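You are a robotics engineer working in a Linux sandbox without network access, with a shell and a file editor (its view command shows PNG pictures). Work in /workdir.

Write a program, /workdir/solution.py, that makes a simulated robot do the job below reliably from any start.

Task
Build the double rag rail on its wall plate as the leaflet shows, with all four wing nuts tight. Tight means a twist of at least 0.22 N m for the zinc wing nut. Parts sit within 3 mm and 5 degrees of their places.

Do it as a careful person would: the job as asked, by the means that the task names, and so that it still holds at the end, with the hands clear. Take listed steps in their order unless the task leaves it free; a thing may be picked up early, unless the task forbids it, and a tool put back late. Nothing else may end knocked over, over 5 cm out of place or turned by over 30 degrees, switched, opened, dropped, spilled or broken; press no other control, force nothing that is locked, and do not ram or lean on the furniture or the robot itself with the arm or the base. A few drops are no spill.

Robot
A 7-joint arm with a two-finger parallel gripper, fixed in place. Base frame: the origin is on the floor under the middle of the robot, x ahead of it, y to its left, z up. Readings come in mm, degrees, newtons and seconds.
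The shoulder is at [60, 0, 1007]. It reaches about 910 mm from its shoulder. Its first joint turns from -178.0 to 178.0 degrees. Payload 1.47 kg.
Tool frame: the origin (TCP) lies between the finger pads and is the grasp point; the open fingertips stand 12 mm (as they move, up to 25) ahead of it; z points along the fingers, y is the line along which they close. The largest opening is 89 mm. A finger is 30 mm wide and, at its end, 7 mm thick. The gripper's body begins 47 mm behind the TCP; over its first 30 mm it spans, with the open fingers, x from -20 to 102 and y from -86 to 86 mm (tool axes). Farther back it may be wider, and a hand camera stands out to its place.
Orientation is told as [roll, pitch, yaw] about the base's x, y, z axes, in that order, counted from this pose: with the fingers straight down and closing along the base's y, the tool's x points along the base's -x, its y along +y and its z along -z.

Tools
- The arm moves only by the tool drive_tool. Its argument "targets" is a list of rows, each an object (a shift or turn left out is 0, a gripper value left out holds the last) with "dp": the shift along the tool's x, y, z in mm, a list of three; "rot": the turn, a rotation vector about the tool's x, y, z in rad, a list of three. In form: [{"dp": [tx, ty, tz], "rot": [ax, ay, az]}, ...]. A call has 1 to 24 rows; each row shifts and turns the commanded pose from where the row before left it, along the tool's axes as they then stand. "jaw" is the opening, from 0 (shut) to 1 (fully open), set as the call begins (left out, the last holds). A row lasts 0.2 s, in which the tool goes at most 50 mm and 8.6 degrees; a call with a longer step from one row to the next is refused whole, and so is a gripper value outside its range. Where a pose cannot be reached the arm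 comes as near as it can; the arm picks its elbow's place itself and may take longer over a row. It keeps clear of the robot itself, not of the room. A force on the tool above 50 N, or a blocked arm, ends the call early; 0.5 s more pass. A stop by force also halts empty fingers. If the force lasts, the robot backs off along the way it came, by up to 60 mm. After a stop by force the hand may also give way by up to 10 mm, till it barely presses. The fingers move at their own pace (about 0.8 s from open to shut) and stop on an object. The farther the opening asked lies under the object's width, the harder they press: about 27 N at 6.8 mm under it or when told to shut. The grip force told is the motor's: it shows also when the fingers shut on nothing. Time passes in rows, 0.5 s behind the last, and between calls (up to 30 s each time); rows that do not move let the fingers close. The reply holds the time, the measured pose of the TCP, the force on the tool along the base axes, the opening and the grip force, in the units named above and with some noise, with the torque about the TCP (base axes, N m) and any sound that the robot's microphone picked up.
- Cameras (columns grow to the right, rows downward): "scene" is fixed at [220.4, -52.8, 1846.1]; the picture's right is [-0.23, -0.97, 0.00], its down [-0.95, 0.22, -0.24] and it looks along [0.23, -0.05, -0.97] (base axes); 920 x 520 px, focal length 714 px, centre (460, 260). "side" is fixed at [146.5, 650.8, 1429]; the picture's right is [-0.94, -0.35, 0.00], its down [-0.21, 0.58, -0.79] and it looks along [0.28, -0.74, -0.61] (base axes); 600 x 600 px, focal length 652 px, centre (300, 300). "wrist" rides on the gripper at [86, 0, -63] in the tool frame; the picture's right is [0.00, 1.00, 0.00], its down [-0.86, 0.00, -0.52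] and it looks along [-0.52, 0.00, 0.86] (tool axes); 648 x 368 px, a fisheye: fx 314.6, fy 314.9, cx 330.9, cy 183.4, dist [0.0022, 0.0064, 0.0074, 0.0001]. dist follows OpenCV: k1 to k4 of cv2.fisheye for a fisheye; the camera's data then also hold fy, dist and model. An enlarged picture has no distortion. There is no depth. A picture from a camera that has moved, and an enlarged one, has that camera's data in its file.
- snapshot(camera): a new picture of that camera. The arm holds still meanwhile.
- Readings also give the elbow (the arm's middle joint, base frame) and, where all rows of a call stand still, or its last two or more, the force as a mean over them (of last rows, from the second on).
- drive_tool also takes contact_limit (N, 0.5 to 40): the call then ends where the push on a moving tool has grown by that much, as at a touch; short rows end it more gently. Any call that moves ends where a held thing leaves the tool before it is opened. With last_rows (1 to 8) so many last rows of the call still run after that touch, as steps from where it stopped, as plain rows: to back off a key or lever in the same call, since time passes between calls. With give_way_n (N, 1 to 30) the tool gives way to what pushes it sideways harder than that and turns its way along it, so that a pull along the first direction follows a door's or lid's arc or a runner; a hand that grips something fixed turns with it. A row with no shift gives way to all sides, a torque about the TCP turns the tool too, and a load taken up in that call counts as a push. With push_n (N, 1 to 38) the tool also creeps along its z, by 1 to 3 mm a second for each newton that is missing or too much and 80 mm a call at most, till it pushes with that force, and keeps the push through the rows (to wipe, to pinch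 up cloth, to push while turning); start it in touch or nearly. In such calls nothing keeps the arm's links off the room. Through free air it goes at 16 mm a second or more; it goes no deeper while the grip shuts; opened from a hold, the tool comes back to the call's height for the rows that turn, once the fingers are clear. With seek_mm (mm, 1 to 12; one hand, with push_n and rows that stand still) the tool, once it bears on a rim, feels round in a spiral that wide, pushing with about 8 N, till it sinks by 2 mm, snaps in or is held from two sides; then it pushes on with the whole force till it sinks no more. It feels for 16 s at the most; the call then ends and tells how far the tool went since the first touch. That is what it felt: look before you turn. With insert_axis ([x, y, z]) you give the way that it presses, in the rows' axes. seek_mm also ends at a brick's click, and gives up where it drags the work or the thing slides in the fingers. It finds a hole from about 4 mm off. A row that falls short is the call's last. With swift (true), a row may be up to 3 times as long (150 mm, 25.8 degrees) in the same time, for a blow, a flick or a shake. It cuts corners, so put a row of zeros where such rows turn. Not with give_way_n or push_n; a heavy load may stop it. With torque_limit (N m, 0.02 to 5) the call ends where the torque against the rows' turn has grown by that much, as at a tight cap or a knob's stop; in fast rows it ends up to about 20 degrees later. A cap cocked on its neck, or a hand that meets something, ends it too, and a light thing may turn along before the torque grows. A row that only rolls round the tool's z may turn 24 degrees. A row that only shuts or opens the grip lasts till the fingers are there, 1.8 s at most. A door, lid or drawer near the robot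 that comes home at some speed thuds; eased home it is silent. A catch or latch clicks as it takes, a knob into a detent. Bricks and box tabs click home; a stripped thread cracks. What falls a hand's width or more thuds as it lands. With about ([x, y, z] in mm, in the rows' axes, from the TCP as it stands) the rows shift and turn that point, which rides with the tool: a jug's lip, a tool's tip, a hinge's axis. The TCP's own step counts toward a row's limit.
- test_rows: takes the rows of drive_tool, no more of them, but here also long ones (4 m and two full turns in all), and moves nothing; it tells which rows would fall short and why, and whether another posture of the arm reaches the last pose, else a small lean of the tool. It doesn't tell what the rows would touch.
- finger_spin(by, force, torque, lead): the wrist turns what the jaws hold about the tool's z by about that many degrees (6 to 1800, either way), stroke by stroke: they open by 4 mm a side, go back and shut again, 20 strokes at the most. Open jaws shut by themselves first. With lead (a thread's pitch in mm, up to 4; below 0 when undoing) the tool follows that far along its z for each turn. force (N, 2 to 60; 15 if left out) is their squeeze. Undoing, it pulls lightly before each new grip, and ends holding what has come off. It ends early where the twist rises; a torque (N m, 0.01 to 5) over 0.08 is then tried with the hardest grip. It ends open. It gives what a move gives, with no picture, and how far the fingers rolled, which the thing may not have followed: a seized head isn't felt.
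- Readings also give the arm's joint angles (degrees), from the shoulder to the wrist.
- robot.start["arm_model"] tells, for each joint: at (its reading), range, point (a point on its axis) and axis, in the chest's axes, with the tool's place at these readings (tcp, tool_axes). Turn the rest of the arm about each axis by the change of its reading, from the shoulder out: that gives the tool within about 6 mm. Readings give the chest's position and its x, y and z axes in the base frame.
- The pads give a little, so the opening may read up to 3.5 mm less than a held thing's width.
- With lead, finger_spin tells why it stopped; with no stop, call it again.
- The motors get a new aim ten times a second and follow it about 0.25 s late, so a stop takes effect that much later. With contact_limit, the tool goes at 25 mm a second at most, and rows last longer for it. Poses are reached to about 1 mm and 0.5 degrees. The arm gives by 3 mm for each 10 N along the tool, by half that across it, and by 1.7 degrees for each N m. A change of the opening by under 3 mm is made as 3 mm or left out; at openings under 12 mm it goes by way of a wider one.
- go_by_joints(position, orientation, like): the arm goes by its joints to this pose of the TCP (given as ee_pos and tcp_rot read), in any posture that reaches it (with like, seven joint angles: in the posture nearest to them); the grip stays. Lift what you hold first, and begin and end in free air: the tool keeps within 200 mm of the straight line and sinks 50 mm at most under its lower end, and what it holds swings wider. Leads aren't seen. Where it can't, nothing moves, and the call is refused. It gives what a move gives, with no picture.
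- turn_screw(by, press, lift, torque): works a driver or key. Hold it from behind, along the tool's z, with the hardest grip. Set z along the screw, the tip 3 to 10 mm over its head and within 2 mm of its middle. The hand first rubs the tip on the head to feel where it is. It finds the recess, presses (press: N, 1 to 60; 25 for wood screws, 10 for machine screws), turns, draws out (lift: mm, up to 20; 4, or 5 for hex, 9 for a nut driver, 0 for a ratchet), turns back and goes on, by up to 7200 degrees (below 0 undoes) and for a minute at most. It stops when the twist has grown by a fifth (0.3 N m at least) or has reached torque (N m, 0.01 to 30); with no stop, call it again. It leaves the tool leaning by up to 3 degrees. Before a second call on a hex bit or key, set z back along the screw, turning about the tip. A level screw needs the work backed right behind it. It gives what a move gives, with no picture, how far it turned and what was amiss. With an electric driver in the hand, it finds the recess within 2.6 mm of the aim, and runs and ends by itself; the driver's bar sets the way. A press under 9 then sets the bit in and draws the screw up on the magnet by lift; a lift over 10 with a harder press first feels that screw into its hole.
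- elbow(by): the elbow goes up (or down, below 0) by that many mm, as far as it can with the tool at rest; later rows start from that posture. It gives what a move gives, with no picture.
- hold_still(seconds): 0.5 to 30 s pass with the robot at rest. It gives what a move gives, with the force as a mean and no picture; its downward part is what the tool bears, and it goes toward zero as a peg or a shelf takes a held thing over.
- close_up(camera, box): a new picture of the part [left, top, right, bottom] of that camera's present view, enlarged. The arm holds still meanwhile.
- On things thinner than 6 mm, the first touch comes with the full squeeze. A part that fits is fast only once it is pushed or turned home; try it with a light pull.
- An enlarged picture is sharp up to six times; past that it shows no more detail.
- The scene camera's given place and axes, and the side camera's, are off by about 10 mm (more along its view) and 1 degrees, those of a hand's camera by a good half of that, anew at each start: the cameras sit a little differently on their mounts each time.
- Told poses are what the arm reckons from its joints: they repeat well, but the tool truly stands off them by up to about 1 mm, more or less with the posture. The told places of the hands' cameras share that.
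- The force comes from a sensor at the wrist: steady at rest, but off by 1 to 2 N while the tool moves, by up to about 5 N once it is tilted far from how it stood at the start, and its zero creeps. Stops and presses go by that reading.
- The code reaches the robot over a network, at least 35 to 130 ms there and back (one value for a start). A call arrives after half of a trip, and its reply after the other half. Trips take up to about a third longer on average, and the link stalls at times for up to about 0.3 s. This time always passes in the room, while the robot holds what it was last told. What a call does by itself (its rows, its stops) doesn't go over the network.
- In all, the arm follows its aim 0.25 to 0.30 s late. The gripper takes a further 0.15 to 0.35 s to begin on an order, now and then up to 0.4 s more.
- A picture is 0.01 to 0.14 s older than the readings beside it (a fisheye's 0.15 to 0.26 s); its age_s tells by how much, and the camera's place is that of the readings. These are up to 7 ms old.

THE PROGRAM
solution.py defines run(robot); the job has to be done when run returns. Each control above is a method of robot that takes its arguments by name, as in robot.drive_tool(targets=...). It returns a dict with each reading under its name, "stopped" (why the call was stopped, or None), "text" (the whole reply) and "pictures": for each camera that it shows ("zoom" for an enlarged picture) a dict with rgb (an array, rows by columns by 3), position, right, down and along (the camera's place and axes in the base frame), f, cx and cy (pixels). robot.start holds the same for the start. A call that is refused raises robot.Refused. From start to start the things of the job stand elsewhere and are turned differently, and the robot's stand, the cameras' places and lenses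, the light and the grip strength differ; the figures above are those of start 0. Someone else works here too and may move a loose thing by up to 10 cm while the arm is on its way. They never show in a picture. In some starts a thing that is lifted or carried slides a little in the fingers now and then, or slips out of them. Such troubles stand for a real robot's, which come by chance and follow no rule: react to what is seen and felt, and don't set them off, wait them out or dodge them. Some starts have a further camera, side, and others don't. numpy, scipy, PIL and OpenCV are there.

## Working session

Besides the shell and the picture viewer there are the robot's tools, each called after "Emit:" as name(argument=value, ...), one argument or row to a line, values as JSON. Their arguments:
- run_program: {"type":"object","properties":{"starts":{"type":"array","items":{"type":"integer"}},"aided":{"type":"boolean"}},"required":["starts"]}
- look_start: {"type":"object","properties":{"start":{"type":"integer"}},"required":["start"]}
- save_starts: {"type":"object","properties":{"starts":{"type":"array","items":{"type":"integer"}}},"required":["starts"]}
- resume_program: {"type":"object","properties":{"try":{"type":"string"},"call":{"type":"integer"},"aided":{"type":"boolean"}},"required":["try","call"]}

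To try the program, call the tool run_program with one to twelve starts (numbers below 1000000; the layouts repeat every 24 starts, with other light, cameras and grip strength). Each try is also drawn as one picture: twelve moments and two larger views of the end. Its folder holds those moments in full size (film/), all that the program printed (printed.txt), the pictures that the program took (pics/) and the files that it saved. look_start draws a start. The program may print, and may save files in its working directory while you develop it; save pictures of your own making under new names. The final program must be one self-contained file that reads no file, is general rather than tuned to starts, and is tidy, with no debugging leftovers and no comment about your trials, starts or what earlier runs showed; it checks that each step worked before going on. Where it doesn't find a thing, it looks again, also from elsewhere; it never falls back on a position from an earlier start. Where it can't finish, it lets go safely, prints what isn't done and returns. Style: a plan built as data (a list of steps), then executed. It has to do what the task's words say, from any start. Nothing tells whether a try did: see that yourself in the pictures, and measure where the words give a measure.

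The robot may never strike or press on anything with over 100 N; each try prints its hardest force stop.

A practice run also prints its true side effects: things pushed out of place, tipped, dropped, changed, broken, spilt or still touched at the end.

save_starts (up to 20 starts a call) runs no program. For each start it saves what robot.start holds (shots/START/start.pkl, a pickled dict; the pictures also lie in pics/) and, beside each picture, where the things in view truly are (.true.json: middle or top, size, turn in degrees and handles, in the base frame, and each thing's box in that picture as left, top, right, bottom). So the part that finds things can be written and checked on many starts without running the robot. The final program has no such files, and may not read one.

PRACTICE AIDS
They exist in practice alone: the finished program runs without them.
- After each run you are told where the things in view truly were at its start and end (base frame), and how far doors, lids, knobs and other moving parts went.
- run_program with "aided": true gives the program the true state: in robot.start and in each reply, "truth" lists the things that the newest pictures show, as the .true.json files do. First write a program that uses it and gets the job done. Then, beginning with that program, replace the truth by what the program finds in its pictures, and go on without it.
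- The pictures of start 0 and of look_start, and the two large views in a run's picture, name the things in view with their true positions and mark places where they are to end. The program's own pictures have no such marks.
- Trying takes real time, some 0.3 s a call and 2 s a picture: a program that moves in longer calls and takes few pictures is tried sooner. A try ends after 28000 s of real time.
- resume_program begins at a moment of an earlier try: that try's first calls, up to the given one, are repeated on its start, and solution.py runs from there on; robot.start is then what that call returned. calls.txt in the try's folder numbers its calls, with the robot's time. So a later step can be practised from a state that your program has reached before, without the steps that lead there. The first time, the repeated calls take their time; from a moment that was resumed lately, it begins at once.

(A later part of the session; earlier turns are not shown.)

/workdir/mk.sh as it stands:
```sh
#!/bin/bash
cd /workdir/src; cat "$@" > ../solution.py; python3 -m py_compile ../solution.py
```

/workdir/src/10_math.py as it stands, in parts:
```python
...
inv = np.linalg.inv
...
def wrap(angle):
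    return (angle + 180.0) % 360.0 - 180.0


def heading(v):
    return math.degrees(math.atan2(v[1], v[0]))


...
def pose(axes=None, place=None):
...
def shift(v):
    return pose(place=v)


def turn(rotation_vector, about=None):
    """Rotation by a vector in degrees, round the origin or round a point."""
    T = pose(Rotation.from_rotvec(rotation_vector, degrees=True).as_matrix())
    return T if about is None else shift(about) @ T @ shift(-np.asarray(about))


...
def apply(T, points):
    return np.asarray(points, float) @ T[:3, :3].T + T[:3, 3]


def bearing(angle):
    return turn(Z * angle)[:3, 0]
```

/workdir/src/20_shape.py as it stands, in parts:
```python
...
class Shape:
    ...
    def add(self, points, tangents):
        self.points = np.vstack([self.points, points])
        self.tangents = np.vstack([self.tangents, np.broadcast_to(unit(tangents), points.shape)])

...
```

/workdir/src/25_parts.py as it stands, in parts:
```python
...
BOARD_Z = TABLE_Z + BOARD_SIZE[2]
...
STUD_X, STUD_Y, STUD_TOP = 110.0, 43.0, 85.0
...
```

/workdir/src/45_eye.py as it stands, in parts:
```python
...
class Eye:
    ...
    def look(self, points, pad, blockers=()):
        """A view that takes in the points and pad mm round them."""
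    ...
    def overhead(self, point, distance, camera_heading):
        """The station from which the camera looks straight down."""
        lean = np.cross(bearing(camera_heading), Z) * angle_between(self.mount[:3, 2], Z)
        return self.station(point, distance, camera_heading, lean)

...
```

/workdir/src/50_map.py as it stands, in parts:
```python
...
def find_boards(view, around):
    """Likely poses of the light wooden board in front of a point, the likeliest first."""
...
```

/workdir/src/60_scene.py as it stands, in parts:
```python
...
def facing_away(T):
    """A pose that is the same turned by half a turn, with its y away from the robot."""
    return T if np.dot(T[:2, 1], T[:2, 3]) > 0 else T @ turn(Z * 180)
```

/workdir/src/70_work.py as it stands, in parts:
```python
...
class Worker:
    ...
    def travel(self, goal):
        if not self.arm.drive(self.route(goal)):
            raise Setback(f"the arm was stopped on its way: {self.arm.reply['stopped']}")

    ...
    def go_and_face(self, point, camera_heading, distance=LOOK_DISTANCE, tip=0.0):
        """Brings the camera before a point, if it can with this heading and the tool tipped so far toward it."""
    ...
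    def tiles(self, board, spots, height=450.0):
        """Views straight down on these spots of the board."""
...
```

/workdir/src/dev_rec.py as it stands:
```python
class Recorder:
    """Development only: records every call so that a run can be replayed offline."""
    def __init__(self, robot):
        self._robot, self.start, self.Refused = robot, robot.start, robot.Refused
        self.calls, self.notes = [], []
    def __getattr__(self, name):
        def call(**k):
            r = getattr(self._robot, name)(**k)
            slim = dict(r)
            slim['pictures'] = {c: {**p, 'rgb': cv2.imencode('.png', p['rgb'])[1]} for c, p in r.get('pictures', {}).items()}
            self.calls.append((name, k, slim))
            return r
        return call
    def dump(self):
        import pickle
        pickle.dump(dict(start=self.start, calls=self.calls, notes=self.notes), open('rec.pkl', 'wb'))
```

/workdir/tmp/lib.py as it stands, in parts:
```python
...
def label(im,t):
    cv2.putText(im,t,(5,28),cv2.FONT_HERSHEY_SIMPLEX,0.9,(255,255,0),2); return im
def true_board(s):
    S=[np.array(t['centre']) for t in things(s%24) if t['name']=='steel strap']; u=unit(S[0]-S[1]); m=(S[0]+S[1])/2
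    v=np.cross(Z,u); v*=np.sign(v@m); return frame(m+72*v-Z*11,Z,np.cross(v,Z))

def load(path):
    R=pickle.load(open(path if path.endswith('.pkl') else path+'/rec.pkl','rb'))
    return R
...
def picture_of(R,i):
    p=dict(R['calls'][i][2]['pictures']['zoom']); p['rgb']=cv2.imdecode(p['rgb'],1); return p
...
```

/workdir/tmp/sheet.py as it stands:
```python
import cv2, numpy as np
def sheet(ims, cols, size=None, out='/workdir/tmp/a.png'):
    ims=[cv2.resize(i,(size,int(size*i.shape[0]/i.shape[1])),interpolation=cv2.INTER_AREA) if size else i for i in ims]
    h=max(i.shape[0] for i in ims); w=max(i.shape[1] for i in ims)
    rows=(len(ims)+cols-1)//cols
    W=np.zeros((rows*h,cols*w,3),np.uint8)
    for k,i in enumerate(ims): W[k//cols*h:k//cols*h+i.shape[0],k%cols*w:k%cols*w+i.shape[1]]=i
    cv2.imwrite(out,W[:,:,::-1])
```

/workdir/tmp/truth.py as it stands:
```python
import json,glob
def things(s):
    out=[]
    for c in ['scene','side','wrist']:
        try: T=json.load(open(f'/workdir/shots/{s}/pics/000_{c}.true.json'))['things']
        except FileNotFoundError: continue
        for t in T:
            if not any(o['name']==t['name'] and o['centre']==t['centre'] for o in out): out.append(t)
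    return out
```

```bash
cd /workdir/tmp; cat > clut.py <<'EOF'
from lib import *
K=('spacer block','lower saddle','upper clamp','steel strap','rail bar','zinc wing nut')
names=set()
for s in range(24):
    B=true_board(s); out=[]
    for t in things(s):
        if t['name'] in K: continue
        c=apply(inv(B),t['centre']); names.add(t['name'])
        out.append(f"{t['name']} {c.round()} {t['size']} y{wrap(t['yaw']-heading(B[:3,0])):.0f}")
    print(s,out)
EOF
python3 clut.py; ls ../shots/4/pics; cat ../shots/4/pics/000_scene.true.json | head -c 600
```

```text
0 ['wall plate [ 0. 60. 42.] [310.0, 135.0, 85.0] y0']
1 ['wall plate [ 0. 60. 42.] [310.0, 135.0, 85.0] y0', 'rail board [0. 0. 0.] [750.0, 290.0, 18.0] y0']
2 ['wall plate [ 0. 60. 42.] [310.0, 135.0, 85.0] y0']
3 ['wall plate [ 1. 60. 42.] [310.0, 135.0, 85.0] y0', 'rail board [-0. -0.  0.] [750.0, 290.0, 18.0] y0']
4 ['wall plate [-0. 60. 42.] [310.0, 135.0, 85.0] y0', 'rail board [0. 0. 0.] [750.0, 290.0, 18.0] y0']
5 ['wall plate [-0. 60. 42.] [310.0, 135.0, 85.0] y-0']
6 ['wall plate [ 1. 60. 42.] [310.0, 135.0, 85.0] y0', 'rail board [0. 0. 0.] [750.0, 290.0, 18.0] y0']
7 ['wall plate [-0. 60. 42.] [310.0, 135.0, 85.0] y-0']
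8 ['wall plate [ 0. 60. 42.] [310.0, 135.0, 85.0] y0', 'rail board [0. 0. 0.] [750.0, 290.0, 18.0] y0']
9 ['wall plate [-0. 60. 42.] [310.0, 135.0, 85.0] y-0', 'rail board [ 0. -0.  0.] [750.0, 290.0, 18.0] y-0']
10 ['wall plate [26. 66. 42.] [310.0, 135.0, 85.0] y-177']
11 ['wall plate [ 0. 60. 42.] [310.0, 135.0, 85.0] y0']
12 ['wall plate [ 0. 60. 42.] [310.0, 135.0, 85.0] y0', 'rail board [0. 1. 0.] [750.0, 290.0, 18.0] y0']
13 ['wall plate [ 0. 60. 42.] [310.0, 135.0, 85.0] y0', 'rail board [0. 0. 0.] [750.0, 290.0, 18.0] y0']
14 ['wall plate [-0. 60. 42.] [310.0, 135.0, 85.0] y-0', 'rail board [0. 0. 0.] [750.0, 290.0, 18.0] y-0']
15 ['wall plate [ 1. 60. 42.] [310.0, 135.0, 85.0] y0', 'rail board [0. 0. 0.] [750.0, 290.0, 18.0] y0']
16 ['wall plate [-0. 60. 42.] [310.0, 135.0, 85.0] y-0', 'rail board [1. 0. 0.] [750.0, 290.0, 18.0] y-0']
17 ['wall plate [ 1. 87. 42.] [310.0, 135.0, 85.0] y-176', 'rail board [ 0. -0.  0.] [750.0, 290.0, 18.0] y-0']
18 ['wall plate [40. 47. 42.] [310.0, 135.0, 85.0] y-2', 'rail board [ 0. -0.  0.] [750.0, 290.0, 18.0] y0']
19 ['wall plate [-0. 60. 42.] [310.0, 135.0, 85.0] y-0', 'rail board [ 0. -0.  0.] [750.0, 290.0, 18.0] y-0']
20 ['wall plate [-0. 60. 42.] [310.0, 135.0, 85.0] y-0', 'rail board [-0.  0.  0.] [750.0, 290.0, 18.0] y-0']
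21 ['wall plate [-51.  76.  42.] [310.0, 135.0, 85.0] y176', 'rail board [-0. -1.  0.] [750.0, 290.0, 18.0] y0']
22 ['wall plate [ 0. 60. 42.] [310.0, 135.0, 85.0] y0', 'rail board [0. 0. 0.] [750.0, 290.0, 18.0] y0']
23 ['wall plate [ 0. 60. 42.] [310.0, 135.0, 85.0] y0', 'rail board [1. 0. 0.] [750.0, 290.0, 18.0] y0']
000_scene.json
000_scene.png
000_scene.true.json
000_side.json
000_side.png
000_side.true.json
000_wrist.json
000_wrist.png
000_wrist.true.json
{"time_s": 0.0, "things": [{"name": "wall plate", "centre": [445.0, 417.0, 791.0], "size": [310.0, 135.0, 85.0], "yaw": -45.0, "tilt": 0, "foot_top_z": [749.0, 834.0], "box": [389, 170, 533, 282]}, {"name": "spacer block", "centre": [150.0, 677.0, 757.0], "size": [26.0, 112.0, 20.0], "yaw": 40.0, "tilt": 7, "foot_top_z": [740.0, 774.0], "box": [252, 152, 304, 185]}, {"name": "lower saddle", "centre": [93.0, 607.0, 753.0], "size": [26.0, 112.0, 15.0], "yaw": -46.0, "tilt": 28, "foot_top_z": [740.0, 766.0], "box": [243, 182, 281, 232]}, {"name": "upper clamp", "centre": [280.0, 726.0, 754.0], "s
```

```bash
cd /workdir; cat > src/e5.py <<'EOF'
def run(robot):
    rec = Recorder(robot)
    try: collect(rec)
    finally: rec.dump()
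def collect(robot):
    W = Worker(robot); A, E = W.arm, W.eye
    def tag(*a): robot.notes.append((len(robot.calls) - 1, A.pose.copy(), A.opening, *a))
    P = A.shoulder * [1, 1, 0] + bearing(10) * 400 + Z * BOARD_Z
    W.travel(E.overhead(P, 520, 10)); v = E.look(P, 700); tag('overview')
    F = find_boards(v, A.shoulder); B = facing_away(F[0][1]); print([round(f[0], 2) for f in F], B[:3, 3].round(), round(heading(B[:3, 0])))
    T = {}
    def gather(r):
        for t in r.get('truth', []): T[t['name']] = t
    gather(robot.start)
    for u in (-345, -115, 115, 345):
        W.tiles(B, [(u, 10)]); tag('survey', B); gather(robot.calls[-1][2])
    pl = T['wall plate']
    PL = facing_away(shift(np.array(pl['centre']) - Z * 42) @ turn(Z * pl['yaw']))
    c = apply(PL, [STUD_X, 0, 45]); away = heading(PL[:3, 1])
    for h, tip in ((0, 28), (-100, 0), (-90, 28), (90, 28), (100, 0)):
        W.go_and_face(c, away + h, 215, tip); E.look(c, 80); tag('plate', PL)
EOF
./mk.sh $(cd src; ls [1-8][0-9]_*.py) dev_rec.py e5.py
```

```text
(no output)
```

Emit:
run_program(
  starts=[24,25,26,28,29,30,31,35,39,41,42,45],
  aided=true,
)

```text
start 24: the program ran to its end; ended at 41 s after 39 calls; force stops 0; side effects: none; picture: runs/008_start24/film.png
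truly, at the start (base frame, mm): wall plate middle [510.0, -120.0, 791.0], turned -90.0 degrees; spacer block middle [515.0, 90.0, 759.0], turned -90.0 degrees; lower saddle middle [526.0, 182.0, 756.0], turned -85.0 degrees; upper clamp middle [537.0, 273.0, 753.0], turned -165.0 degrees; steel strap middle [378.0, 215.0, 760.0], turned -90.0 degrees; rail bar middle [398.0, -120.0, 760.0], turned -90.0 degrees; spacer block middle [515.0, -454.0, 759.0], turned -90.0 degrees; lower saddle middle [515.0, -330.0, 756.0], turned -90.0 degrees; upper clamp middle [501.0, -392.0, 756.0], turned -114.0 degrees; steel strap middle [378.0, -455.0, 760.0], turned -90.0 degrees; rail bar middle [318.0, -184.0, 758.0], turned -73.0 degrees; zinc wing nut middle [299.0, 177.0, 750.0], turned 93.0 degrees; zinc wing nut middle [321.0, 27.0, 757.0], turned -35.0 degrees; zinc wing nut middle [571.0, -506.0, 748.0], turned -58.0 degrees; zinc wing nut middle [497.0, -513.0, 748.0], turned 6.0 degrees
truly, at the end (base frame, mm): wall plate middle [510.0, -120.0, 791.0], turned -90.0 degrees; spacer block middle [515.0, 90.0, 759.0], turned -90.0 degrees; lower saddle middle [526.0, 182.0, 756.0], turned -85.0 degrees; upper clamp middle [537.0, 273.0, 753.0], turned -165.0 degrees; steel strap middle [378.0, 215.0, 760.0], turned -90.0 degrees; rail bar middle [398.0, -120.0, 760.0], turned -90.0 degrees; spacer block middle [515.0, -454.0, 759.0], turned -90.0 degrees; lower saddle middle [515.0, -330.0, 756.0], turned -90.0 degrees; upper clamp middle [501.0, -392.0, 756.0], turned -114.0 degrees; steel strap middle [378.0, -455.0, 760.0], turned -90.0 degrees; rail bar middle [318.0, -184.0, 758.0], turned -73.0 degrees; zinc wing nut middle [299.0, 177.0, 750.0], turned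 93.0 degrees; zinc wing nut middle [321.0, 27.0, 757.0], turned -35.0 degrees; zinc wing nut middle [571.0, -506.0, 748.0], turned -58.0 degrees; zinc wing nut middle [497.0, -513.0, 748.0], turned 6.0 degrees; rail board middle [450.0, -120.0, 749.0], turned -90.0 degrees
[0.76, 0.51, 0.5] [ 448. -112.  749.] -90

start 25: the program ran to its end; ended at 41 s after 39 calls; force stops 0; side effects: none; picture: runs/008_start25/film.png
truly, at the start (base frame, mm): wall plate middle [510.0, -20.0, 791.0], turned -90.0 degrees; spacer block middle [515.0, 190.0, 759.0], turned -90.0 degrees; lower saddle middle [515.0, 252.0, 756.0], turned -90.0 degrees; upper clamp middle [514.0, 365.0, 755.0], turned -172.0 degrees; steel strap middle [378.0, 315.0, 760.0], turned -90.0 degrees; rail bar middle [398.0, -20.0, 760.0], turned -90.0 degrees; spacer block middle [515.0, -354.0, 759.0], turned -90.0 degrees; lower saddle middle [547.0, -230.0, 756.0], turned -94.0 degrees; upper clamp middle [515.0, -292.0, 756.0], turned -90.0 degrees; steel strap middle [378.0, -355.0, 760.0], turned -90.0 degrees; rail bar middle [295.0, -49.0, 756.0], turned -101.0 degrees; zinc wing nut middle [364.0, 158.0, 757.0], turned -121.0 degrees; zinc wing nut middle [389.0, 247.0, 757.0], turned -136.0 degrees; zinc wing nut middle [375.0, -268.0, 757.0], turned 0.0 degrees; zinc wing nut middle [433.0, -413.0, 748.0], turned -105.0 degrees; rail board middle [450.0, -20.0, 749.0], turned -90.0 degrees
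truly, at the end (base frame, mm): wall plate middle [510.0, -20.0, 791.0], turned -90.0 degrees; spacer block middle [515.0, 190.0, 759.0], turned -90.0 degrees; lower saddle middle [515.0, 252.0, 756.0], turned -90.0 degrees; upper clamp middle [514.0, 365.0, 755.0], turned -172.0 degrees; steel strap middle [378.0, 315.0, 760.0], turned -90.0 degrees; rail bar middle [398.0, -20.0, 760.0], turned -90.0 degrees; spacer block middle [515.0, -354.0, 759.0], turned -90.0 degrees; lower saddle middle [547.0, -230.0, 756.0], turned -94.0 degrees; upper clamp middle [515.0, -292.0, 756.0], turned -90.0 degrees; steel strap middle [378.0, -355.0, 760.0], turned -90.0 degrees; rail bar middle [295.0, -49.0, 756.0], turned -101.0 degrees; zinc wing nut middle [364.0, 158.0, 757.0], turned -121.0 degrees; zinc wing nut middle [389.0, 247.0, 757.0], turned -136.0 degrees; zinc wing nut middle [375.0, -268.0, 757.0], turned 0.0 degrees; zinc wing nut middle [433.0, -413.0, 748.0], turned -105.0 degrees; rail board middle [450.0, -20.0, 749.0], turned -90.0 degrees
[0.67, 0.47, 0.42] [438.  22. 749.] -90

start 26: the program ran to its end; ended at 39 s after 39 calls; force stops 0; side effects: none; picture: runs/008_start26/film.png
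truly, at the start (base frame, mm): wall plate middle [460.0, -70.0, 791.0], turned -90.0 degrees; spacer block middle [279.0, 169.0, 759.0], turned -5.0 degrees; lower saddle middle [503.0, 145.0, 756.0], turned -79.0 degrees; upper clamp middle [390.0, 325.0, 747.0], turned 90.0 degrees; steel strap middle [328.0, 265.0, 760.0], turned -90.0 degrees; rail bar middle [348.0, -70.0, 760.0], turned -90.0 degrees; spacer block middle [236.0, -271.0, 755.0], turned -8.0 degrees; lower saddle middle [465.0, -280.0, 756.0], turned -90.0 degrees; upper clamp middle [488.0, -395.0, 756.0], turned -127.0 degrees; steel strap middle [328.0, -405.0, 760.0], turned -90.0 degrees; rail bar middle [290.0, -70.0, 760.0], turned -90.0 degrees; zinc wing nut middle [483.0, 313.0, 751.0], turned -127.0 degrees; zinc wing nut middle [469.0, 252.0, 757.0], turned -42.0 degrees; zinc wing nut middle [544.0, -271.0, 757.0], turned 89.0 degrees; zinc wing nut middle [318.0, -349.0, 757.0], turned 81.0 degrees; rail board middle [400.0, -70.0, 749.0], turned -90.0 degrees
truly, at the end (base frame, mm): wall plate middle [460.0, -70.0, 791.0], turned -90.0 degrees; spacer block middle [279.0, 169.0, 759.0], turned -5.0 degrees; lower saddle middle [503.0, 145.0, 756.0], turned -79.0 degrees; upper clamp middle [390.0, 325.0, 747.0], turned 90.0 degrees; steel strap middle [328.0, 265.0, 760.0], turned -90.0 degrees; rail bar middle [348.0, -70.0, 760.0], turned -90.0 degrees; spacer block middle [236.0, -271.0, 755.0], turned -8.0 degrees; lower saddle middle [465.0, -280.0, 756.0], turned -90.0 degrees; upper clamp middle [488.0, -395.0, 756.0], turned -127.0 degrees; steel strap middle [328.0, -405.0, 760.0], turned -90.0 degrees; rail bar middle [290.0, -70.0, 760.0], turned -90.0 degrees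; zinc wing nut middle [483.0, 313.0, 751.0], turned -127.0 degrees; zinc wing nut middle [469.0, 252.0, 757.0], turned -42.0 degrees; zinc wing nut middle [544.0, -271.0, 757.0], turned 89.0 degrees; zinc wing nut middle [318.0, -349.0, 757.0], turned 81.0 degrees; rail board middle [400.0, -70.0, 749.0], turned -90.0 degrees
[0.65, 0.53, 0.51] [413. -77. 749.] -90

start 28: the program ran to its end; ended at 48 s after 39 calls; force stops 0; side effects: none; picture: runs/008_start28/film.png
truly, at the start (base frame, mm): wall plate middle [445.0, 417.0, 791.0], turned -45.0 degrees; spacer block middle [150.0, 677.0, 757.0], turned 40.0 degrees; lower saddle middle [93.0, 607.0, 753.0], turned -46.0 degrees; upper clamp middle [280.0, 726.0, 754.0], turned -98.0 degrees; steel strap middle [115.0, 561.0, 760.0], turned -45.0 degrees; rail bar middle [366.0, 338.0, 760.0], turned -45.0 degrees; spacer block middle [643.0, 199.0, 759.0], turned 65.0 degrees; lower saddle middle [598.0, 272.0, 756.0], turned -45.0 degrees; upper clamp middle [748.0, 171.0, 752.0], turned -46.0 degrees; steel strap middle [589.0, 87.0, 760.0], turned -45.0 degrees; rail bar middle [325.0, 297.0, 760.0], turned -45.0 degrees; zinc wing nut middle [67.0, 482.0, 748.0], turned -80.0 degrees; zinc wing nut middle [152.0, 447.0, 757.0], turned 172.0 degrees; zinc wing nut middle [448.0, 176.0, 757.0], turned 22.0 degrees; zinc wing nut middle [445.0, 102.0, 748.0], turned 79.0 degrees; rail board middle [403.0, 375.0, 749.0], turned -45.0 degrees
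truly, at the end (base frame, mm): wall plate middle [445.0, 417.0, 791.0], turned -45.0 degrees; spacer block middle [150.0, 677.0, 757.0], turned 40.0 degrees; lower saddle middle [93.0, 607.0, 753.0], turned -46.0 degrees; upper clamp middle [280.0, 726.0, 754.0], turned -98.0 degrees; steel strap middle [115.0, 561.0, 760.0], turned -45.0 degrees; rail bar middle [366.0, 338.0, 760.0], turned -45.0 degrees; spacer block middle [643.0, 199.0, 759.0], turned 65.0 degrees; lower saddle middle [598.0, 272.0, 756.0], turned -45.0 degrees; upper clamp middle [748.0, 171.0, 752.0], turned -46.0 degrees; steel strap middle [589.0, 87.0, 760.0], turned -45.0 degrees; rail bar middle [325.0, 297.0, 760.0], turned -45.0 degrees; zinc wing nut middle [67.0, 482.0, 748.0], turned -80.0 degrees; zinc wing nut middle [152.0, 447.0, 757.0], turned 172.0 degrees; zinc wing nut middle [448.0, 176.0, 757.0], turned 22.0 degrees; zinc wing nut middle [445.0, 102.0, 748.0], turned 79.0 degrees; rail board middle [403.0, 375.0, 749.0], turned -45.0 degrees
[0.89, 0.52, 0.5] [408. 378. 749.] -45

start 29: the program crashed; ended at 6 s after 10 calls; force stops 0; side effects: none; picture: runs/008_start29/film.png
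truly, at the start (base frame, mm): wall plate middle [517.0, 267.0, 791.0], turned -45.0 degrees; spacer block middle [371.0, 418.0, 759.0], turned -45.0 degrees; lower saddle middle [399.0, 516.0, 753.0], turned 49.0 degrees; upper clamp middle [320.0, 619.0, 747.0], turned 73.0 degrees; steel strap middle [186.0, 408.0, 760.0], turned -45.0 degrees; rail bar middle [438.0, 188.0, 760.0], turned -45.0 degrees; spacer block middle [794.0, 37.0, 759.0], turned 134.0 degrees; lower saddle middle [670.0, 123.0, 756.0], turned -45.0 degrees; upper clamp middle [714.0, 80.0, 756.0], turned -45.0 degrees; steel strap middle [663.0, -62.0, 760.0], turned -45.0 degrees; rail bar middle [440.0, 77.0, 758.0], turned 153.0 degrees; zinc wing nut middle [288.0, 445.0, 757.0], turned -125.0 degrees; zinc wing nut middle [287.0, 322.0, 757.0], turned -36.0 degrees; zinc wing nut middle [732.0, -78.0, 748.0], turned -179.0 degrees; zinc wing nut middle [563.0, -74.0, 748.0], turned 99.0 degrees; rail board middle [475.0, 225.0, 749.0], turned -45.0 degrees
truly, at the end (base frame, mm): wall plate middle [517.0, 267.0, 791.0], turned -45.0 degrees; spacer block middle [371.0, 418.0, 759.0], turned -45.0 degrees; lower saddle middle [399.0, 516.0, 753.0], turned 49.0 degrees; upper clamp middle [320.0, 619.0, 747.0], turned 73.0 degrees; steel strap middle [186.0, 408.0, 760.0], turned -45.0 degrees; rail bar middle [438.0, 188.0, 760.0], turned -45.0 degrees; spacer block middle [794.0, 37.0, 759.0], turned 134.0 degrees; lower saddle middle [670.0, 123.0, 756.0], turned -45.0 degrees; upper clamp middle [714.0, 80.0, 756.0], turned -45.0 degrees; steel strap middle [663.0, -62.0, 760.0], turned -45.0 degrees; rail bar middle [440.0, 77.0, 758.0], turned 153.0 degrees; zinc wing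 nut middle [288.0, 445.0, 757.0], turned -125.0 degrees; zinc wing nut middle [287.0, 322.0, 757.0], turned -36.0 degrees; zinc wing nut middle [732.0, -78.0, 748.0], turned -179.0 degrees; zinc wing nut middle [563.0, -74.0, 748.0], turned 99.0 degrees; rail board middle [475.0, 225.0, 749.0], turned -45.0 degrees
[0.64, 0.58, 0.5] [452. 248. 749.] -45
Traceback (most recent call last):
  File "solution.py", line 862, in run
    try: collect(rec)
         ~~~~~~~^^^^^
  File "solution.py", line 875, in collect
    W.tiles(B, [(u, 10)]); tag('survey', B); gather(robot.calls[-1][2])
    ~~~~~~~^^^^^^^^^^^^^^
  File "solution.py", line 836, in tiles
    self.travel(self.first_reachable(self.eye.overhead(point, height - down, away + swerve)
                ~~~~~~~~~~~~~~~~~~~~^^^^^^^^^^^^^^^^^^^^^^^^^^^^^^^^^^^^^^^^^^^^^^^^^^^^^^^
  File "solution.py", line 813, in first_reachable
    raise Setback("no pose for this is in reach")
<run_path>.Setback: no pose for this is in reach

start 30: the program ran to its end; ended at 41 s after 39 calls; force stops 0; side effects: none; picture: runs/008_start30/film.png
truly, at the start (base frame, mm): wall plate middle [552.0, 311.0, 791.0], turned -45.0 degrees; spacer block middle [233.0, 353.0, 759.0], turned -53.0 degrees; lower saddle middle [399.0, 457.0, 756.0], turned 158.0 degrees; upper clamp middle [319.0, 551.0, 756.0], turned -45.0 degrees; steel strap middle [221.0, 455.0, 760.0], turned -45.0 degrees; rail bar middle [472.0, 232.0, 760.0], turned -45.0 degrees; spacer block middle [849.0, 60.0, 756.0], turned 157.0 degrees; lower saddle middle [650.0, 119.0, 756.0], turned -64.0 degrees; upper clamp middle [769.0, 154.0, 756.0], turned -130.0 degrees; steel strap middle [695.0, -19.0, 760.0], turned -45.0 degrees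; rail bar middle [431.0, 191.0, 760.0], turned -45.0 degrees; zinc wing nut middle [230.0, 544.0, 748.0], turned -143.0 degrees; zinc wing nut middle [280.0, 330.0, 757.0], turned -146.0 degrees; zinc wing nut middle [605.0, -29.0, 757.0], turned 34.0 degrees; zinc wing nut middle [530.0, 18.0, 748.0], turned 143.0 degrees; rail board middle [509.0, 269.0, 749.0], turned -45.0 degrees
truly, at the end (base frame, mm): wall plate middle [552.0, 311.0, 791.0], turned -45.0 degrees; spacer block middle [233.0, 353.0, 759.0], turned -53.0 degrees; lower saddle middle [399.0, 457.0, 756.0], turned 158.0 degrees; upper clamp middle [319.0, 551.0, 756.0], turned -45.0 degrees; steel strap middle [221.0, 455.0, 760.0], turned -45.0 degrees; rail bar middle [472.0, 232.0, 760.0], turned -45.0 degrees; spacer block middle [849.0, 60.0, 756.0], turned 157.0 degrees; lower saddle middle [650.0, 119.0, 756.0], turned -64.0 degrees; upper clamp middle [769.0, 154.0, 756.0], turned -130.0 degrees; steel strap middle [695.0, -19.0, 760.0], turned -45.0 degrees; rail bar middle [431.0, 191.0, 760.0], turned -45.0 degrees; zinc wing nut middle [230.0, 544.0, 748.0], turned -143.0 degrees; zinc wing nut middle [280.0, 330.0, 757.0], turned -146.0 degrees; zinc wing nut middle [605.0, -29.0, 757.0], turned 34.0 degrees; zinc wing nut middle [530.0, 18.0, 748.0], turned 143.0 degrees; rail board middle [509.0, 269.0, 749.0], turned -45.0 degrees
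[0.87, 0.49, 0.47] [513. 268. 749.] -45

start 31: the program ran to its end; ended at 40 s after 40 calls; force stops 0; side effects: none; picture: runs/008_start31/film.png
truly, at the start (base frame, mm): wall plate middle [504.0, -169.0, 791.0], turned -92.0 degrees; spacer block middle [514.0, 41.0, 759.0], turned -92.0 degrees; lower saddle middle [299.0, 57.0, 755.0], turned -167.0 degrees; upper clamp middle [497.0, 215.0, 754.0], turned -100.0 degrees; steel strap middle [381.0, 169.0, 760.0], turned -92.0 degrees; rail bar middle [392.0, -166.0, 760.0], turned -92.0 degrees; spacer block middle [534.0, -542.0, 759.0], turned -115.0 degrees; lower saddle middle [503.0, -379.0, 756.0], turned -92.0 degrees; upper clamp middle [468.0, -455.0, 756.0], turned -92.0 degrees; steel strap middle [363.0, -500.0, 760.0], turned -92.0 degrees; rail bar middle [334.0, -164.0, 760.0], turned -92.0 degrees; zinc wing nut middle [409.0, 87.0, 757.0], turned 74.0 degrees; zinc wing nut middle [610.0, 50.0, 750.0], turned -87.0 degrees; zinc wing nut middle [562.0, -459.0, 757.0], turned 121.0 degrees; zinc wing nut middle [314.0, -377.0, 757.0], turned 18.0 degrees
truly, at the end (base frame, mm): wall plate middle [504.0, -169.0, 791.0], turned -92.0 degrees; spacer block middle [514.0, 41.0, 759.0], turned -92.0 degrees; lower saddle middle [299.0, 57.0, 755.0], turned -167.0 degrees; upper clamp middle [497.0, 215.0, 754.0], turned -100.0 degrees; steel strap middle [381.0, 169.0, 760.0], turned -92.0 degrees; rail bar middle [392.0, -166.0, 760.0], turned -92.0 degrees; spacer block middle [534.0, -542.0, 759.0], turned -115.0 degrees; lower saddle middle [503.0, -379.0, 756.0], turned -92.0 degrees; upper clamp middle [468.0, -455.0, 756.0], turned -92.0 degrees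; steel strap middle [363.0, -500.0, 760.0], turned -92.0 degrees; rail bar middle [334.0, -164.0, 760.0], turned -92.0 degrees; zinc wing nut middle [409.0, 87.0, 757.0], turned 74.0 degrees; zinc wing nut middle [610.0, 50.0, 750.0], turned -87.0 degrees; zinc wing nut middle [562.0, -459.0, 757.0], turned 121.0 degrees; zinc wing nut middle [314.0, -377.0, 757.0], turned 18.0 degrees; rail board middle [444.0, -167.0, 749.0], turned -92.0 degrees
[0.73, 0.47, 0.45] [ 448. -153.  749.] -90

start 35: the program ran to its end; ended at 41 s after 39 calls; force stops 0; side effects: none; picture: runs/008_start35/film.png
truly, at the start (base frame, mm): wall plate middle [556.0, 303.0, 791.0], turned -45.0 degrees; spacer block middle [425.0, 441.0, 759.0], turned -50.0 degrees; lower saddle middle [419.0, 529.0, 756.0], turned -36.0 degrees; upper clamp middle [352.0, 639.0, 753.0], turned 104.0 degrees; steel strap middle [227.0, 450.0, 760.0], turned -45.0 degrees; rail bar middle [441.0, 260.0, 760.0], turned 136.0 degrees; spacer block middle [739.0, 75.0, 759.0], turned -45.0 degrees; lower saddle middle [584.0, 54.0, 756.0], turned -14.0 degrees; upper clamp middle [695.0, 142.0, 756.0], turned -17.0 degrees; steel strap middle [697.0, -28.0, 760.0], turned -45.0 degrees; rail bar middle [435.0, 184.0, 760.0], turned -45.0 degrees; zinc wing nut middle [149.0, 401.0, 748.0], turned -72.0 degrees; zinc wing nut middle [256.0, 324.0, 756.0], turned 81.0 degrees; zinc wing nut middle [834.0, 163.0, 748.0], turned 118.0 degrees; zinc wing nut middle [490.0, 63.0, 748.0], turned 45.0 degrees; rail board middle [513.0, 261.0, 749.0], turned -45.0 degrees
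truly, at the end (base frame, mm): wall plate middle [556.0, 303.0, 791.0], turned -45.0 degrees; spacer block middle [425.0, 441.0, 759.0], turned -50.0 degrees; lower saddle middle [419.0, 529.0, 756.0], turned -36.0 degrees; upper clamp middle [352.0, 639.0, 753.0], turned 104.0 degrees; steel strap middle [227.0, 450.0, 760.0], turned -45.0 degrees; rail bar middle [441.0, 260.0, 760.0], turned 136.0 degrees; spacer block middle [739.0, 75.0, 759.0], turned -45.0 degrees; lower saddle middle [584.0, 54.0, 756.0], turned -14.0 degrees; upper clamp middle [695.0, 142.0, 756.0], turned -17.0 degrees; steel strap middle [697.0, -28.0, 760.0], turned -45.0 degrees; rail bar middle [435.0, 184.0, 760.0], turned -45.0 degrees; zinc wing nut middle [149.0, 401.0, 748.0], turned -72.0 degrees; zinc wing nut middle [256.0, 324.0, 756.0], turned 81.0 degrees; zinc wing nut middle [834.0, 163.0, 748.0], turned 118.0 degrees; zinc wing nut middle [490.0, 63.0, 748.0], turned 45.0 degrees; rail board middle [513.0, 261.0, 749.0], turned -45.0 degrees
[0.79, 0.46, 0.44] [513. 247. 749.] -45

start 39: the program ran to its end; ended at 42 s after 39 calls; force stops 0; side effects: none; picture: runs/008_start39/film.png
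truly, at the start (base frame, mm): wall plate middle [552.0, 240.0, 791.0], turned -45.0 degrees; spacer block middle [404.0, 373.0, 759.0], turned -56.0 degrees; lower saddle middle [400.0, 472.0, 756.0], turned -25.0 degrees; upper clamp middle [351.0, 554.0, 756.0], turned -52.0 degrees; steel strap middle [221.0, 384.0, 760.0], turned -45.0 degrees; rail bar middle [472.0, 161.0, 760.0], turned -45.0 degrees; spacer block middle [853.0, -16.0, 756.0], turned -22.0 degrees; lower saddle middle [636.0, -30.0, 756.0], turned -138.0 degrees; upper clamp middle [749.0, 22.0, 756.0], turned -180.0 degrees; steel strap middle [695.0, -90.0, 760.0], turned -45.0 degrees; rail bar middle [431.0, 120.0, 760.0], turned -45.0 degrees; zinc wing nut middle [258.0, 488.0, 748.0], turned 32.0 degrees; zinc wing nut middle [224.0, 308.0, 757.0], turned 52.0 degrees; zinc wing nut middle [457.0, 29.0, 748.0], turned -28.0 degrees; zinc wing nut middle [588.0, -111.0, 748.0], turned -121.0 degrees; rail board middle [509.0, 198.0, 749.0], turned -45.0 degrees
truly, at the end (base frame, mm): wall plate middle [552.0, 240.0, 791.0], turned -45.0 degrees; spacer block middle [404.0, 373.0, 759.0], turned -56.0 degrees; lower saddle middle [400.0, 472.0, 756.0], turned -25.0 degrees; upper clamp middle [351.0, 554.0, 756.0], turned -52.0 degrees; steel strap middle [221.0, 384.0, 760.0], turned -45.0 degrees; rail bar middle [472.0, 161.0, 760.0], turned -45.0 degrees; spacer block middle [853.0, -16.0, 756.0], turned -22.0 degrees; lower saddle middle [636.0, -30.0, 756.0], turned -138.0 degrees; upper clamp middle [749.0, 22.0, 756.0], turned -180.0 degrees; steel strap middle [695.0, -90.0, 760.0], turned -45.0 degrees; rail bar middle [431.0, 120.0, 760.0], turned -45.0 degrees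; zinc wing nut middle [258.0, 488.0, 748.0], turned 32.0 degrees; zinc wing nut middle [224.0, 308.0, 757.0], turned 52.0 degrees; zinc wing nut middle [457.0, 29.0, 748.0], turned -28.0 degrees; zinc wing nut middle [588.0, -111.0, 748.0], turned -121.0 degrees; rail board middle [509.0, 198.0, 749.0], turned -45.0 degrees
[0.61, 0.52, 0.51] [512. 208. 749.] -45

start 41: the program crashed; ended at 8 s after 4 calls; force stops 0; side effects: none; picture: runs/008_start41/film.png
truly, at the start (base frame, mm): wall plate middle [534.0, -150.0, 791.0], turned 93.0 degrees; spacer block middle [515.0, 61.0, 759.0], turned -91.0 degrees; lower saddle middle [516.0, 123.0, 756.0], turned -91.0 degrees; upper clamp middle [599.0, 219.0, 756.0], turned 37.0 degrees; steel strap middle [380.0, 188.0, 760.0], turned -91.0 degrees; rail bar middle [395.0, -147.0, 760.0], turned -91.0 degrees; spacer block middle [568.0, -528.0, 759.0], turned -11.0 degrees; lower saddle middle [510.0, -359.0, 756.0], turned -91.0 degrees; upper clamp middle [352.0, -413.0, 756.0], turned -104.0 degrees; steel strap middle [371.0, -482.0, 760.0], turned -91.0 degrees; rail bar middle [347.0, -211.0, 760.0], turned 84.0 degrees; zinc wing nut middle [364.0, 103.0, 757.0], turned 124.0 degrees; zinc wing nut middle [290.0, -47.0, 748.0], turned -88.0 degrees; zinc wing nut middle [399.0, -543.0, 748.0], turned 109.0 degrees; zinc wing nut middle [409.0, -330.0, 757.0], turned -121.0 degrees; rail board middle [447.0, -148.0, 749.0], turned -91.0 degrees
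truly, at the end (base frame, mm): wall plate middle [534.0, -150.0, 791.0], turned 93.0 degrees; spacer block middle [515.0, 61.0, 759.0], turned -91.0 degrees; lower saddle middle [516.0, 123.0, 756.0], turned -91.0 degrees; upper clamp middle [599.0, 219.0, 756.0], turned 37.0 degrees; steel strap middle [380.0, 188.0, 760.0], turned -91.0 degrees; rail bar middle [395.0, -147.0, 760.0], turned -91.0 degrees; spacer block middle [568.0, -528.0, 759.0], turned -11.0 degrees; lower saddle middle [510.0, -359.0, 756.0], turned -91.0 degrees; upper clamp middle [352.0, -413.0, 756.0], turned -104.0 degrees; steel strap middle [371.0, -482.0, 760.0], turned -91.0 degrees; rail bar middle [347.0, -211.0, 760.0], turned 84.0 degrees; zinc wing nut middle [364.0, 103.0, 757.0], turned 124.0 degrees; zinc wing nut middle [290.0, -47.0, 748.0], turned -88.0 degrees; zinc wing nut middle [399.0, -543.0, 748.0], turned 109.0 degrees; zinc wing nut middle [409.0, -330.0, 757.0], turned -121.0 degrees
[0.62, 0.6, 0.47] [ 558. -468.  749.] -171
Traceback (most recent call last):
  File "solution.py", line 862, in run
    try: collect(rec)
         ~~~~~~~^^^^^
  File "solution.py", line 875, in collect
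    W.tiles(B, [(u, 10)]); tag('survey', B); gather(robot.calls[-1][2])
    ~~~~~~~^^^^^^^^^^^^^^
  File "solution.py", line 836, in tiles
    self.travel(self.first_reachable(self.eye.overhead(point, height - down, away + swerve)
                ~~~~~~~~~~~~~~~~~~~~^^^^^^^^^^^^^^^^^^^^^^^^^^^^^^^^^^^^^^^^^^^^^^^^^^^^^^^
  File "solution.py", line 813, in first_reachable
    raise Setback("no pose for this is in reach")
<run_path>.Setback: no pose for this is in reach

start 42: the program ran to its end; ended at 40 s after 40 calls; force stops 0; side effects: none; picture: runs/008_start42/film.png
truly, at the start (base frame, mm): wall plate middle [456.0, -194.0, 791.0], turned -93.0 degrees; spacer block middle [480.0, 56.0, 759.0], turned -91.0 degrees; lower saddle middle [482.0, 117.0, 756.0], turned -91.0 degrees; upper clamp middle [472.0, 192.0, 756.0], turned 52.0 degrees; steel strap middle [347.0, 184.0, 760.0], turned -91.0 degrees; rail bar middle [358.0, -152.0, 760.0], turned -91.0 degrees; spacer block middle [502.0, -533.0, 759.0], turned -60.0 degrees; lower saddle middle [460.0, -383.0, 756.0], turned -88.0 degrees; upper clamp middle [468.0, -426.0, 756.0], turned -91.0 degrees; steel strap middle [330.0, -486.0, 760.0], turned -91.0 degrees; rail bar middle [297.0, -119.0, 760.0], turned -93.0 degrees; zinc wing nut middle [259.0, 103.0, 748.0], turned 84.0 degrees; zinc wing nut middle [479.0, 0.0, 757.0], turned -3.0 degrees; zinc wing nut middle [240.0, -331.0, 748.0], turned 96.0 degrees; zinc wing nut middle [249.0, -423.0, 750.0], turned 61.0 degrees
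truly, at the end (base frame, mm): wall plate middle [456.0, -194.0, 791.0], turned -93.0 degrees; spacer block middle [480.0, 56.0, 759.0], turned -91.0 degrees; lower saddle middle [482.0, 117.0, 756.0], turned -91.0 degrees; upper clamp middle [472.0, 192.0, 756.0], turned 52.0 degrees; steel strap middle [347.0, 184.0, 760.0], turned -91.0 degrees; rail bar middle [358.0, -152.0, 760.0], turned -91.0 degrees; spacer block middle [502.0, -533.0, 759.0], turned -60.0 degrees; lower saddle middle [460.0, -383.0, 756.0], turned -88.0 degrees; upper clamp middle [468.0, -426.0, 756.0], turned -91.0 degrees; steel strap middle [330.0, -486.0, 760.0], turned -91.0 degrees; rail bar middle [297.0, -119.0, 760.0], turned -93.0 degrees; zinc wing nut middle [259.0, 103.0, 748.0], turned 84.0 degrees; zinc wing nut middle [479.0, 0.0, 757.0], turned -3.0 degrees; zinc wing nut middle [240.0, -331.0, 748.0], turned 96.0 degrees; zinc wing nut middle [249.0, -423.0, 750.0], turned 61.0 degrees; rail board middle [410.0, -153.0, 749.0], turned -91.0 degrees
[0.66, 0.44, 0.43] [ 423. -132.  749.] -90

start 45: the program ran to its end; ended at 44 s after 39 calls; force stops 0; side effects: none; picture: runs/008_start45/film.png
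truly, at the start (base frame, mm): wall plate middle [389.0, 401.0, 791.0], turned 131.0 degrees; spacer block middle [121.0, 350.0, 758.0], turned 30.0 degrees; lower saddle middle [188.0, 532.0, 756.0], turned -153.0 degrees; upper clamp middle [214.0, 641.0, 756.0], turned -13.0 degrees; steel strap middle [84.0, 498.0, 760.0], turned -45.0 degrees; rail bar middle [334.0, 274.0, 760.0], turned -45.0 degrees; spacer block middle [706.0, 119.0, 759.0], turned 176.0 degrees; lower saddle middle [565.0, 208.0, 756.0], turned -45.0 degrees; upper clamp middle [609.0, 164.0, 756.0], turned -45.0 degrees; steel strap middle [557.0, 23.0, 760.0], turned -45.0 degrees; rail bar middle [293.0, 233.0, 760.0], turned -45.0 degrees; zinc wing nut middle [173.0, 378.0, 757.0], turned -122.0 degrees; zinc wing nut middle [276.0, 572.0, 757.0], turned 104.0 degrees; zinc wing nut middle [584.0, 295.0, 757.0], turned -60.0 degrees; zinc wing nut middle [446.0, 32.0, 757.0], turned -147.0 degrees; rail board middle [371.0, 311.0, 749.0], turned -45.0 degrees
truly, at the end (base frame, mm): wall plate middle [389.0, 401.0, 791.0], turned 131.0 degrees; spacer block middle [121.0, 350.0, 758.0], turned 30.0 degrees; lower saddle middle [188.0, 532.0, 756.0], turned -153.0 degrees; upper clamp middle [214.0, 641.0, 756.0], turned -13.0 degrees; steel strap middle [84.0, 498.0, 760.0], turned -45.0 degrees; rail bar middle [334.0, 274.0, 760.0], turned -45.0 degrees; spacer block middle [706.0, 119.0, 759.0], turned 176.0 degrees; lower saddle middle [565.0, 208.0, 756.0], turned -45.0 degrees; upper clamp middle [609.0, 164.0, 756.0], turned -45.0 degrees; steel strap middle [557.0, 23.0, 760.0], turned -45.0 degrees; rail bar middle [293.0, 233.0, 760.0], turned -45.0 degrees; zinc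 wing nut middle [173.0, 378.0, 757.0], turned -122.0 degrees; zinc wing nut middle [276.0, 572.0, 757.0], turned 104.0 degrees; zinc wing nut middle [584.0, 295.0, 757.0], turned -60.0 degrees; zinc wing nut middle [446.0, 32.0, 757.0], turned -147.0 degrees; rail board middle [371.0, 311.0, 749.0], turned -45.0 degrees
[0.87, 0.55, 0.49] [368. 318. 749.] -45
```

```bash
cd /workdir/tmp; cat > v2.py <<'EOF'
from lib import *
ims=[]
for p in sorted(glob.glob('../runs/008_*')):
    R=load(p); ims.append(label(picture_of(R,R['notes'][0][0])['rgb'][:480].copy(),p[-2:]))
sheet(ims,4,450)
EOF
python3 v2.py; grep -v close_up ../runs/008_start29/calls.txt | cut -c1-200 | tail -8; python3 -c "
from lib import *
R=load('../runs/008_start29')
for c in R['calls'][-6:]: print(c[2]['text'][:600]); print()
"
```

```text
2 3.4 s drive_tool
3 4.6 s hold_still
5 5.2 s test_rows
6 5.3 s test_rows
7 5.5 s test_rows
8 5.7 s test_rows
9 5.8 s test_rows
10 6.0 s test_rows
would fall short: row 1, 2, 3, 4, 5, 6, 7, 8, 9, 10, 11, 12, 13, 14, 15 (row 1: joint 7 at its end (1 is at the shoulder); short by 29.0 mm and 2.0 degrees; no clear posture reaches the last pose from here)

would fall short: row 1, 2, 3, 4, 5, 6, 7, 8, 9, 10, 11, 12, 13, 14 (row 1: joint 7 at its end (1 is at the shoulder); short by 30.0 mm and 4.0 degrees; no clear posture reaches the last pose from here)

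would fall short: row 1, 2, 3, 4, 5, 6, 7, 8, 9, 10, 11, 12, 13, 14, 15 (row 1: joint 7 at its end (1 is at the shoulder); short by 30.0 mm and 1.0 degrees; no clear posture reaches the last pose from here)

would fall short: row 1, 2, 3, 4, 5, 6, 7, 8, 9, 10, 11, 12, 13, 14, 15 (row 1: joint 7 at its end (1 is at the shoulder); short by 30.0 mm and 2.0 degrees; no clear posture reaches the last pose from here)

would fall short: row 1, 2, 3, 4, 5, 6, 7, 8, 9, 10, 11, 12, 13, 14 (row 1: joint 7 at its end (1 is at the shoulder); short by 31.0 mm and 4.0 degrees; no clear posture reaches the last pose from here)

would fall short: row 1, 2, 3, 4, 5, 6, 7, 8, 9, 10, 11, 12, 13, 14, 15, 16 (row 1: joint 7 at its end (1 is at the shoulder); short by 29.0 mm and 1.0 degrees; no clear posture reaches the last pose from here)
```

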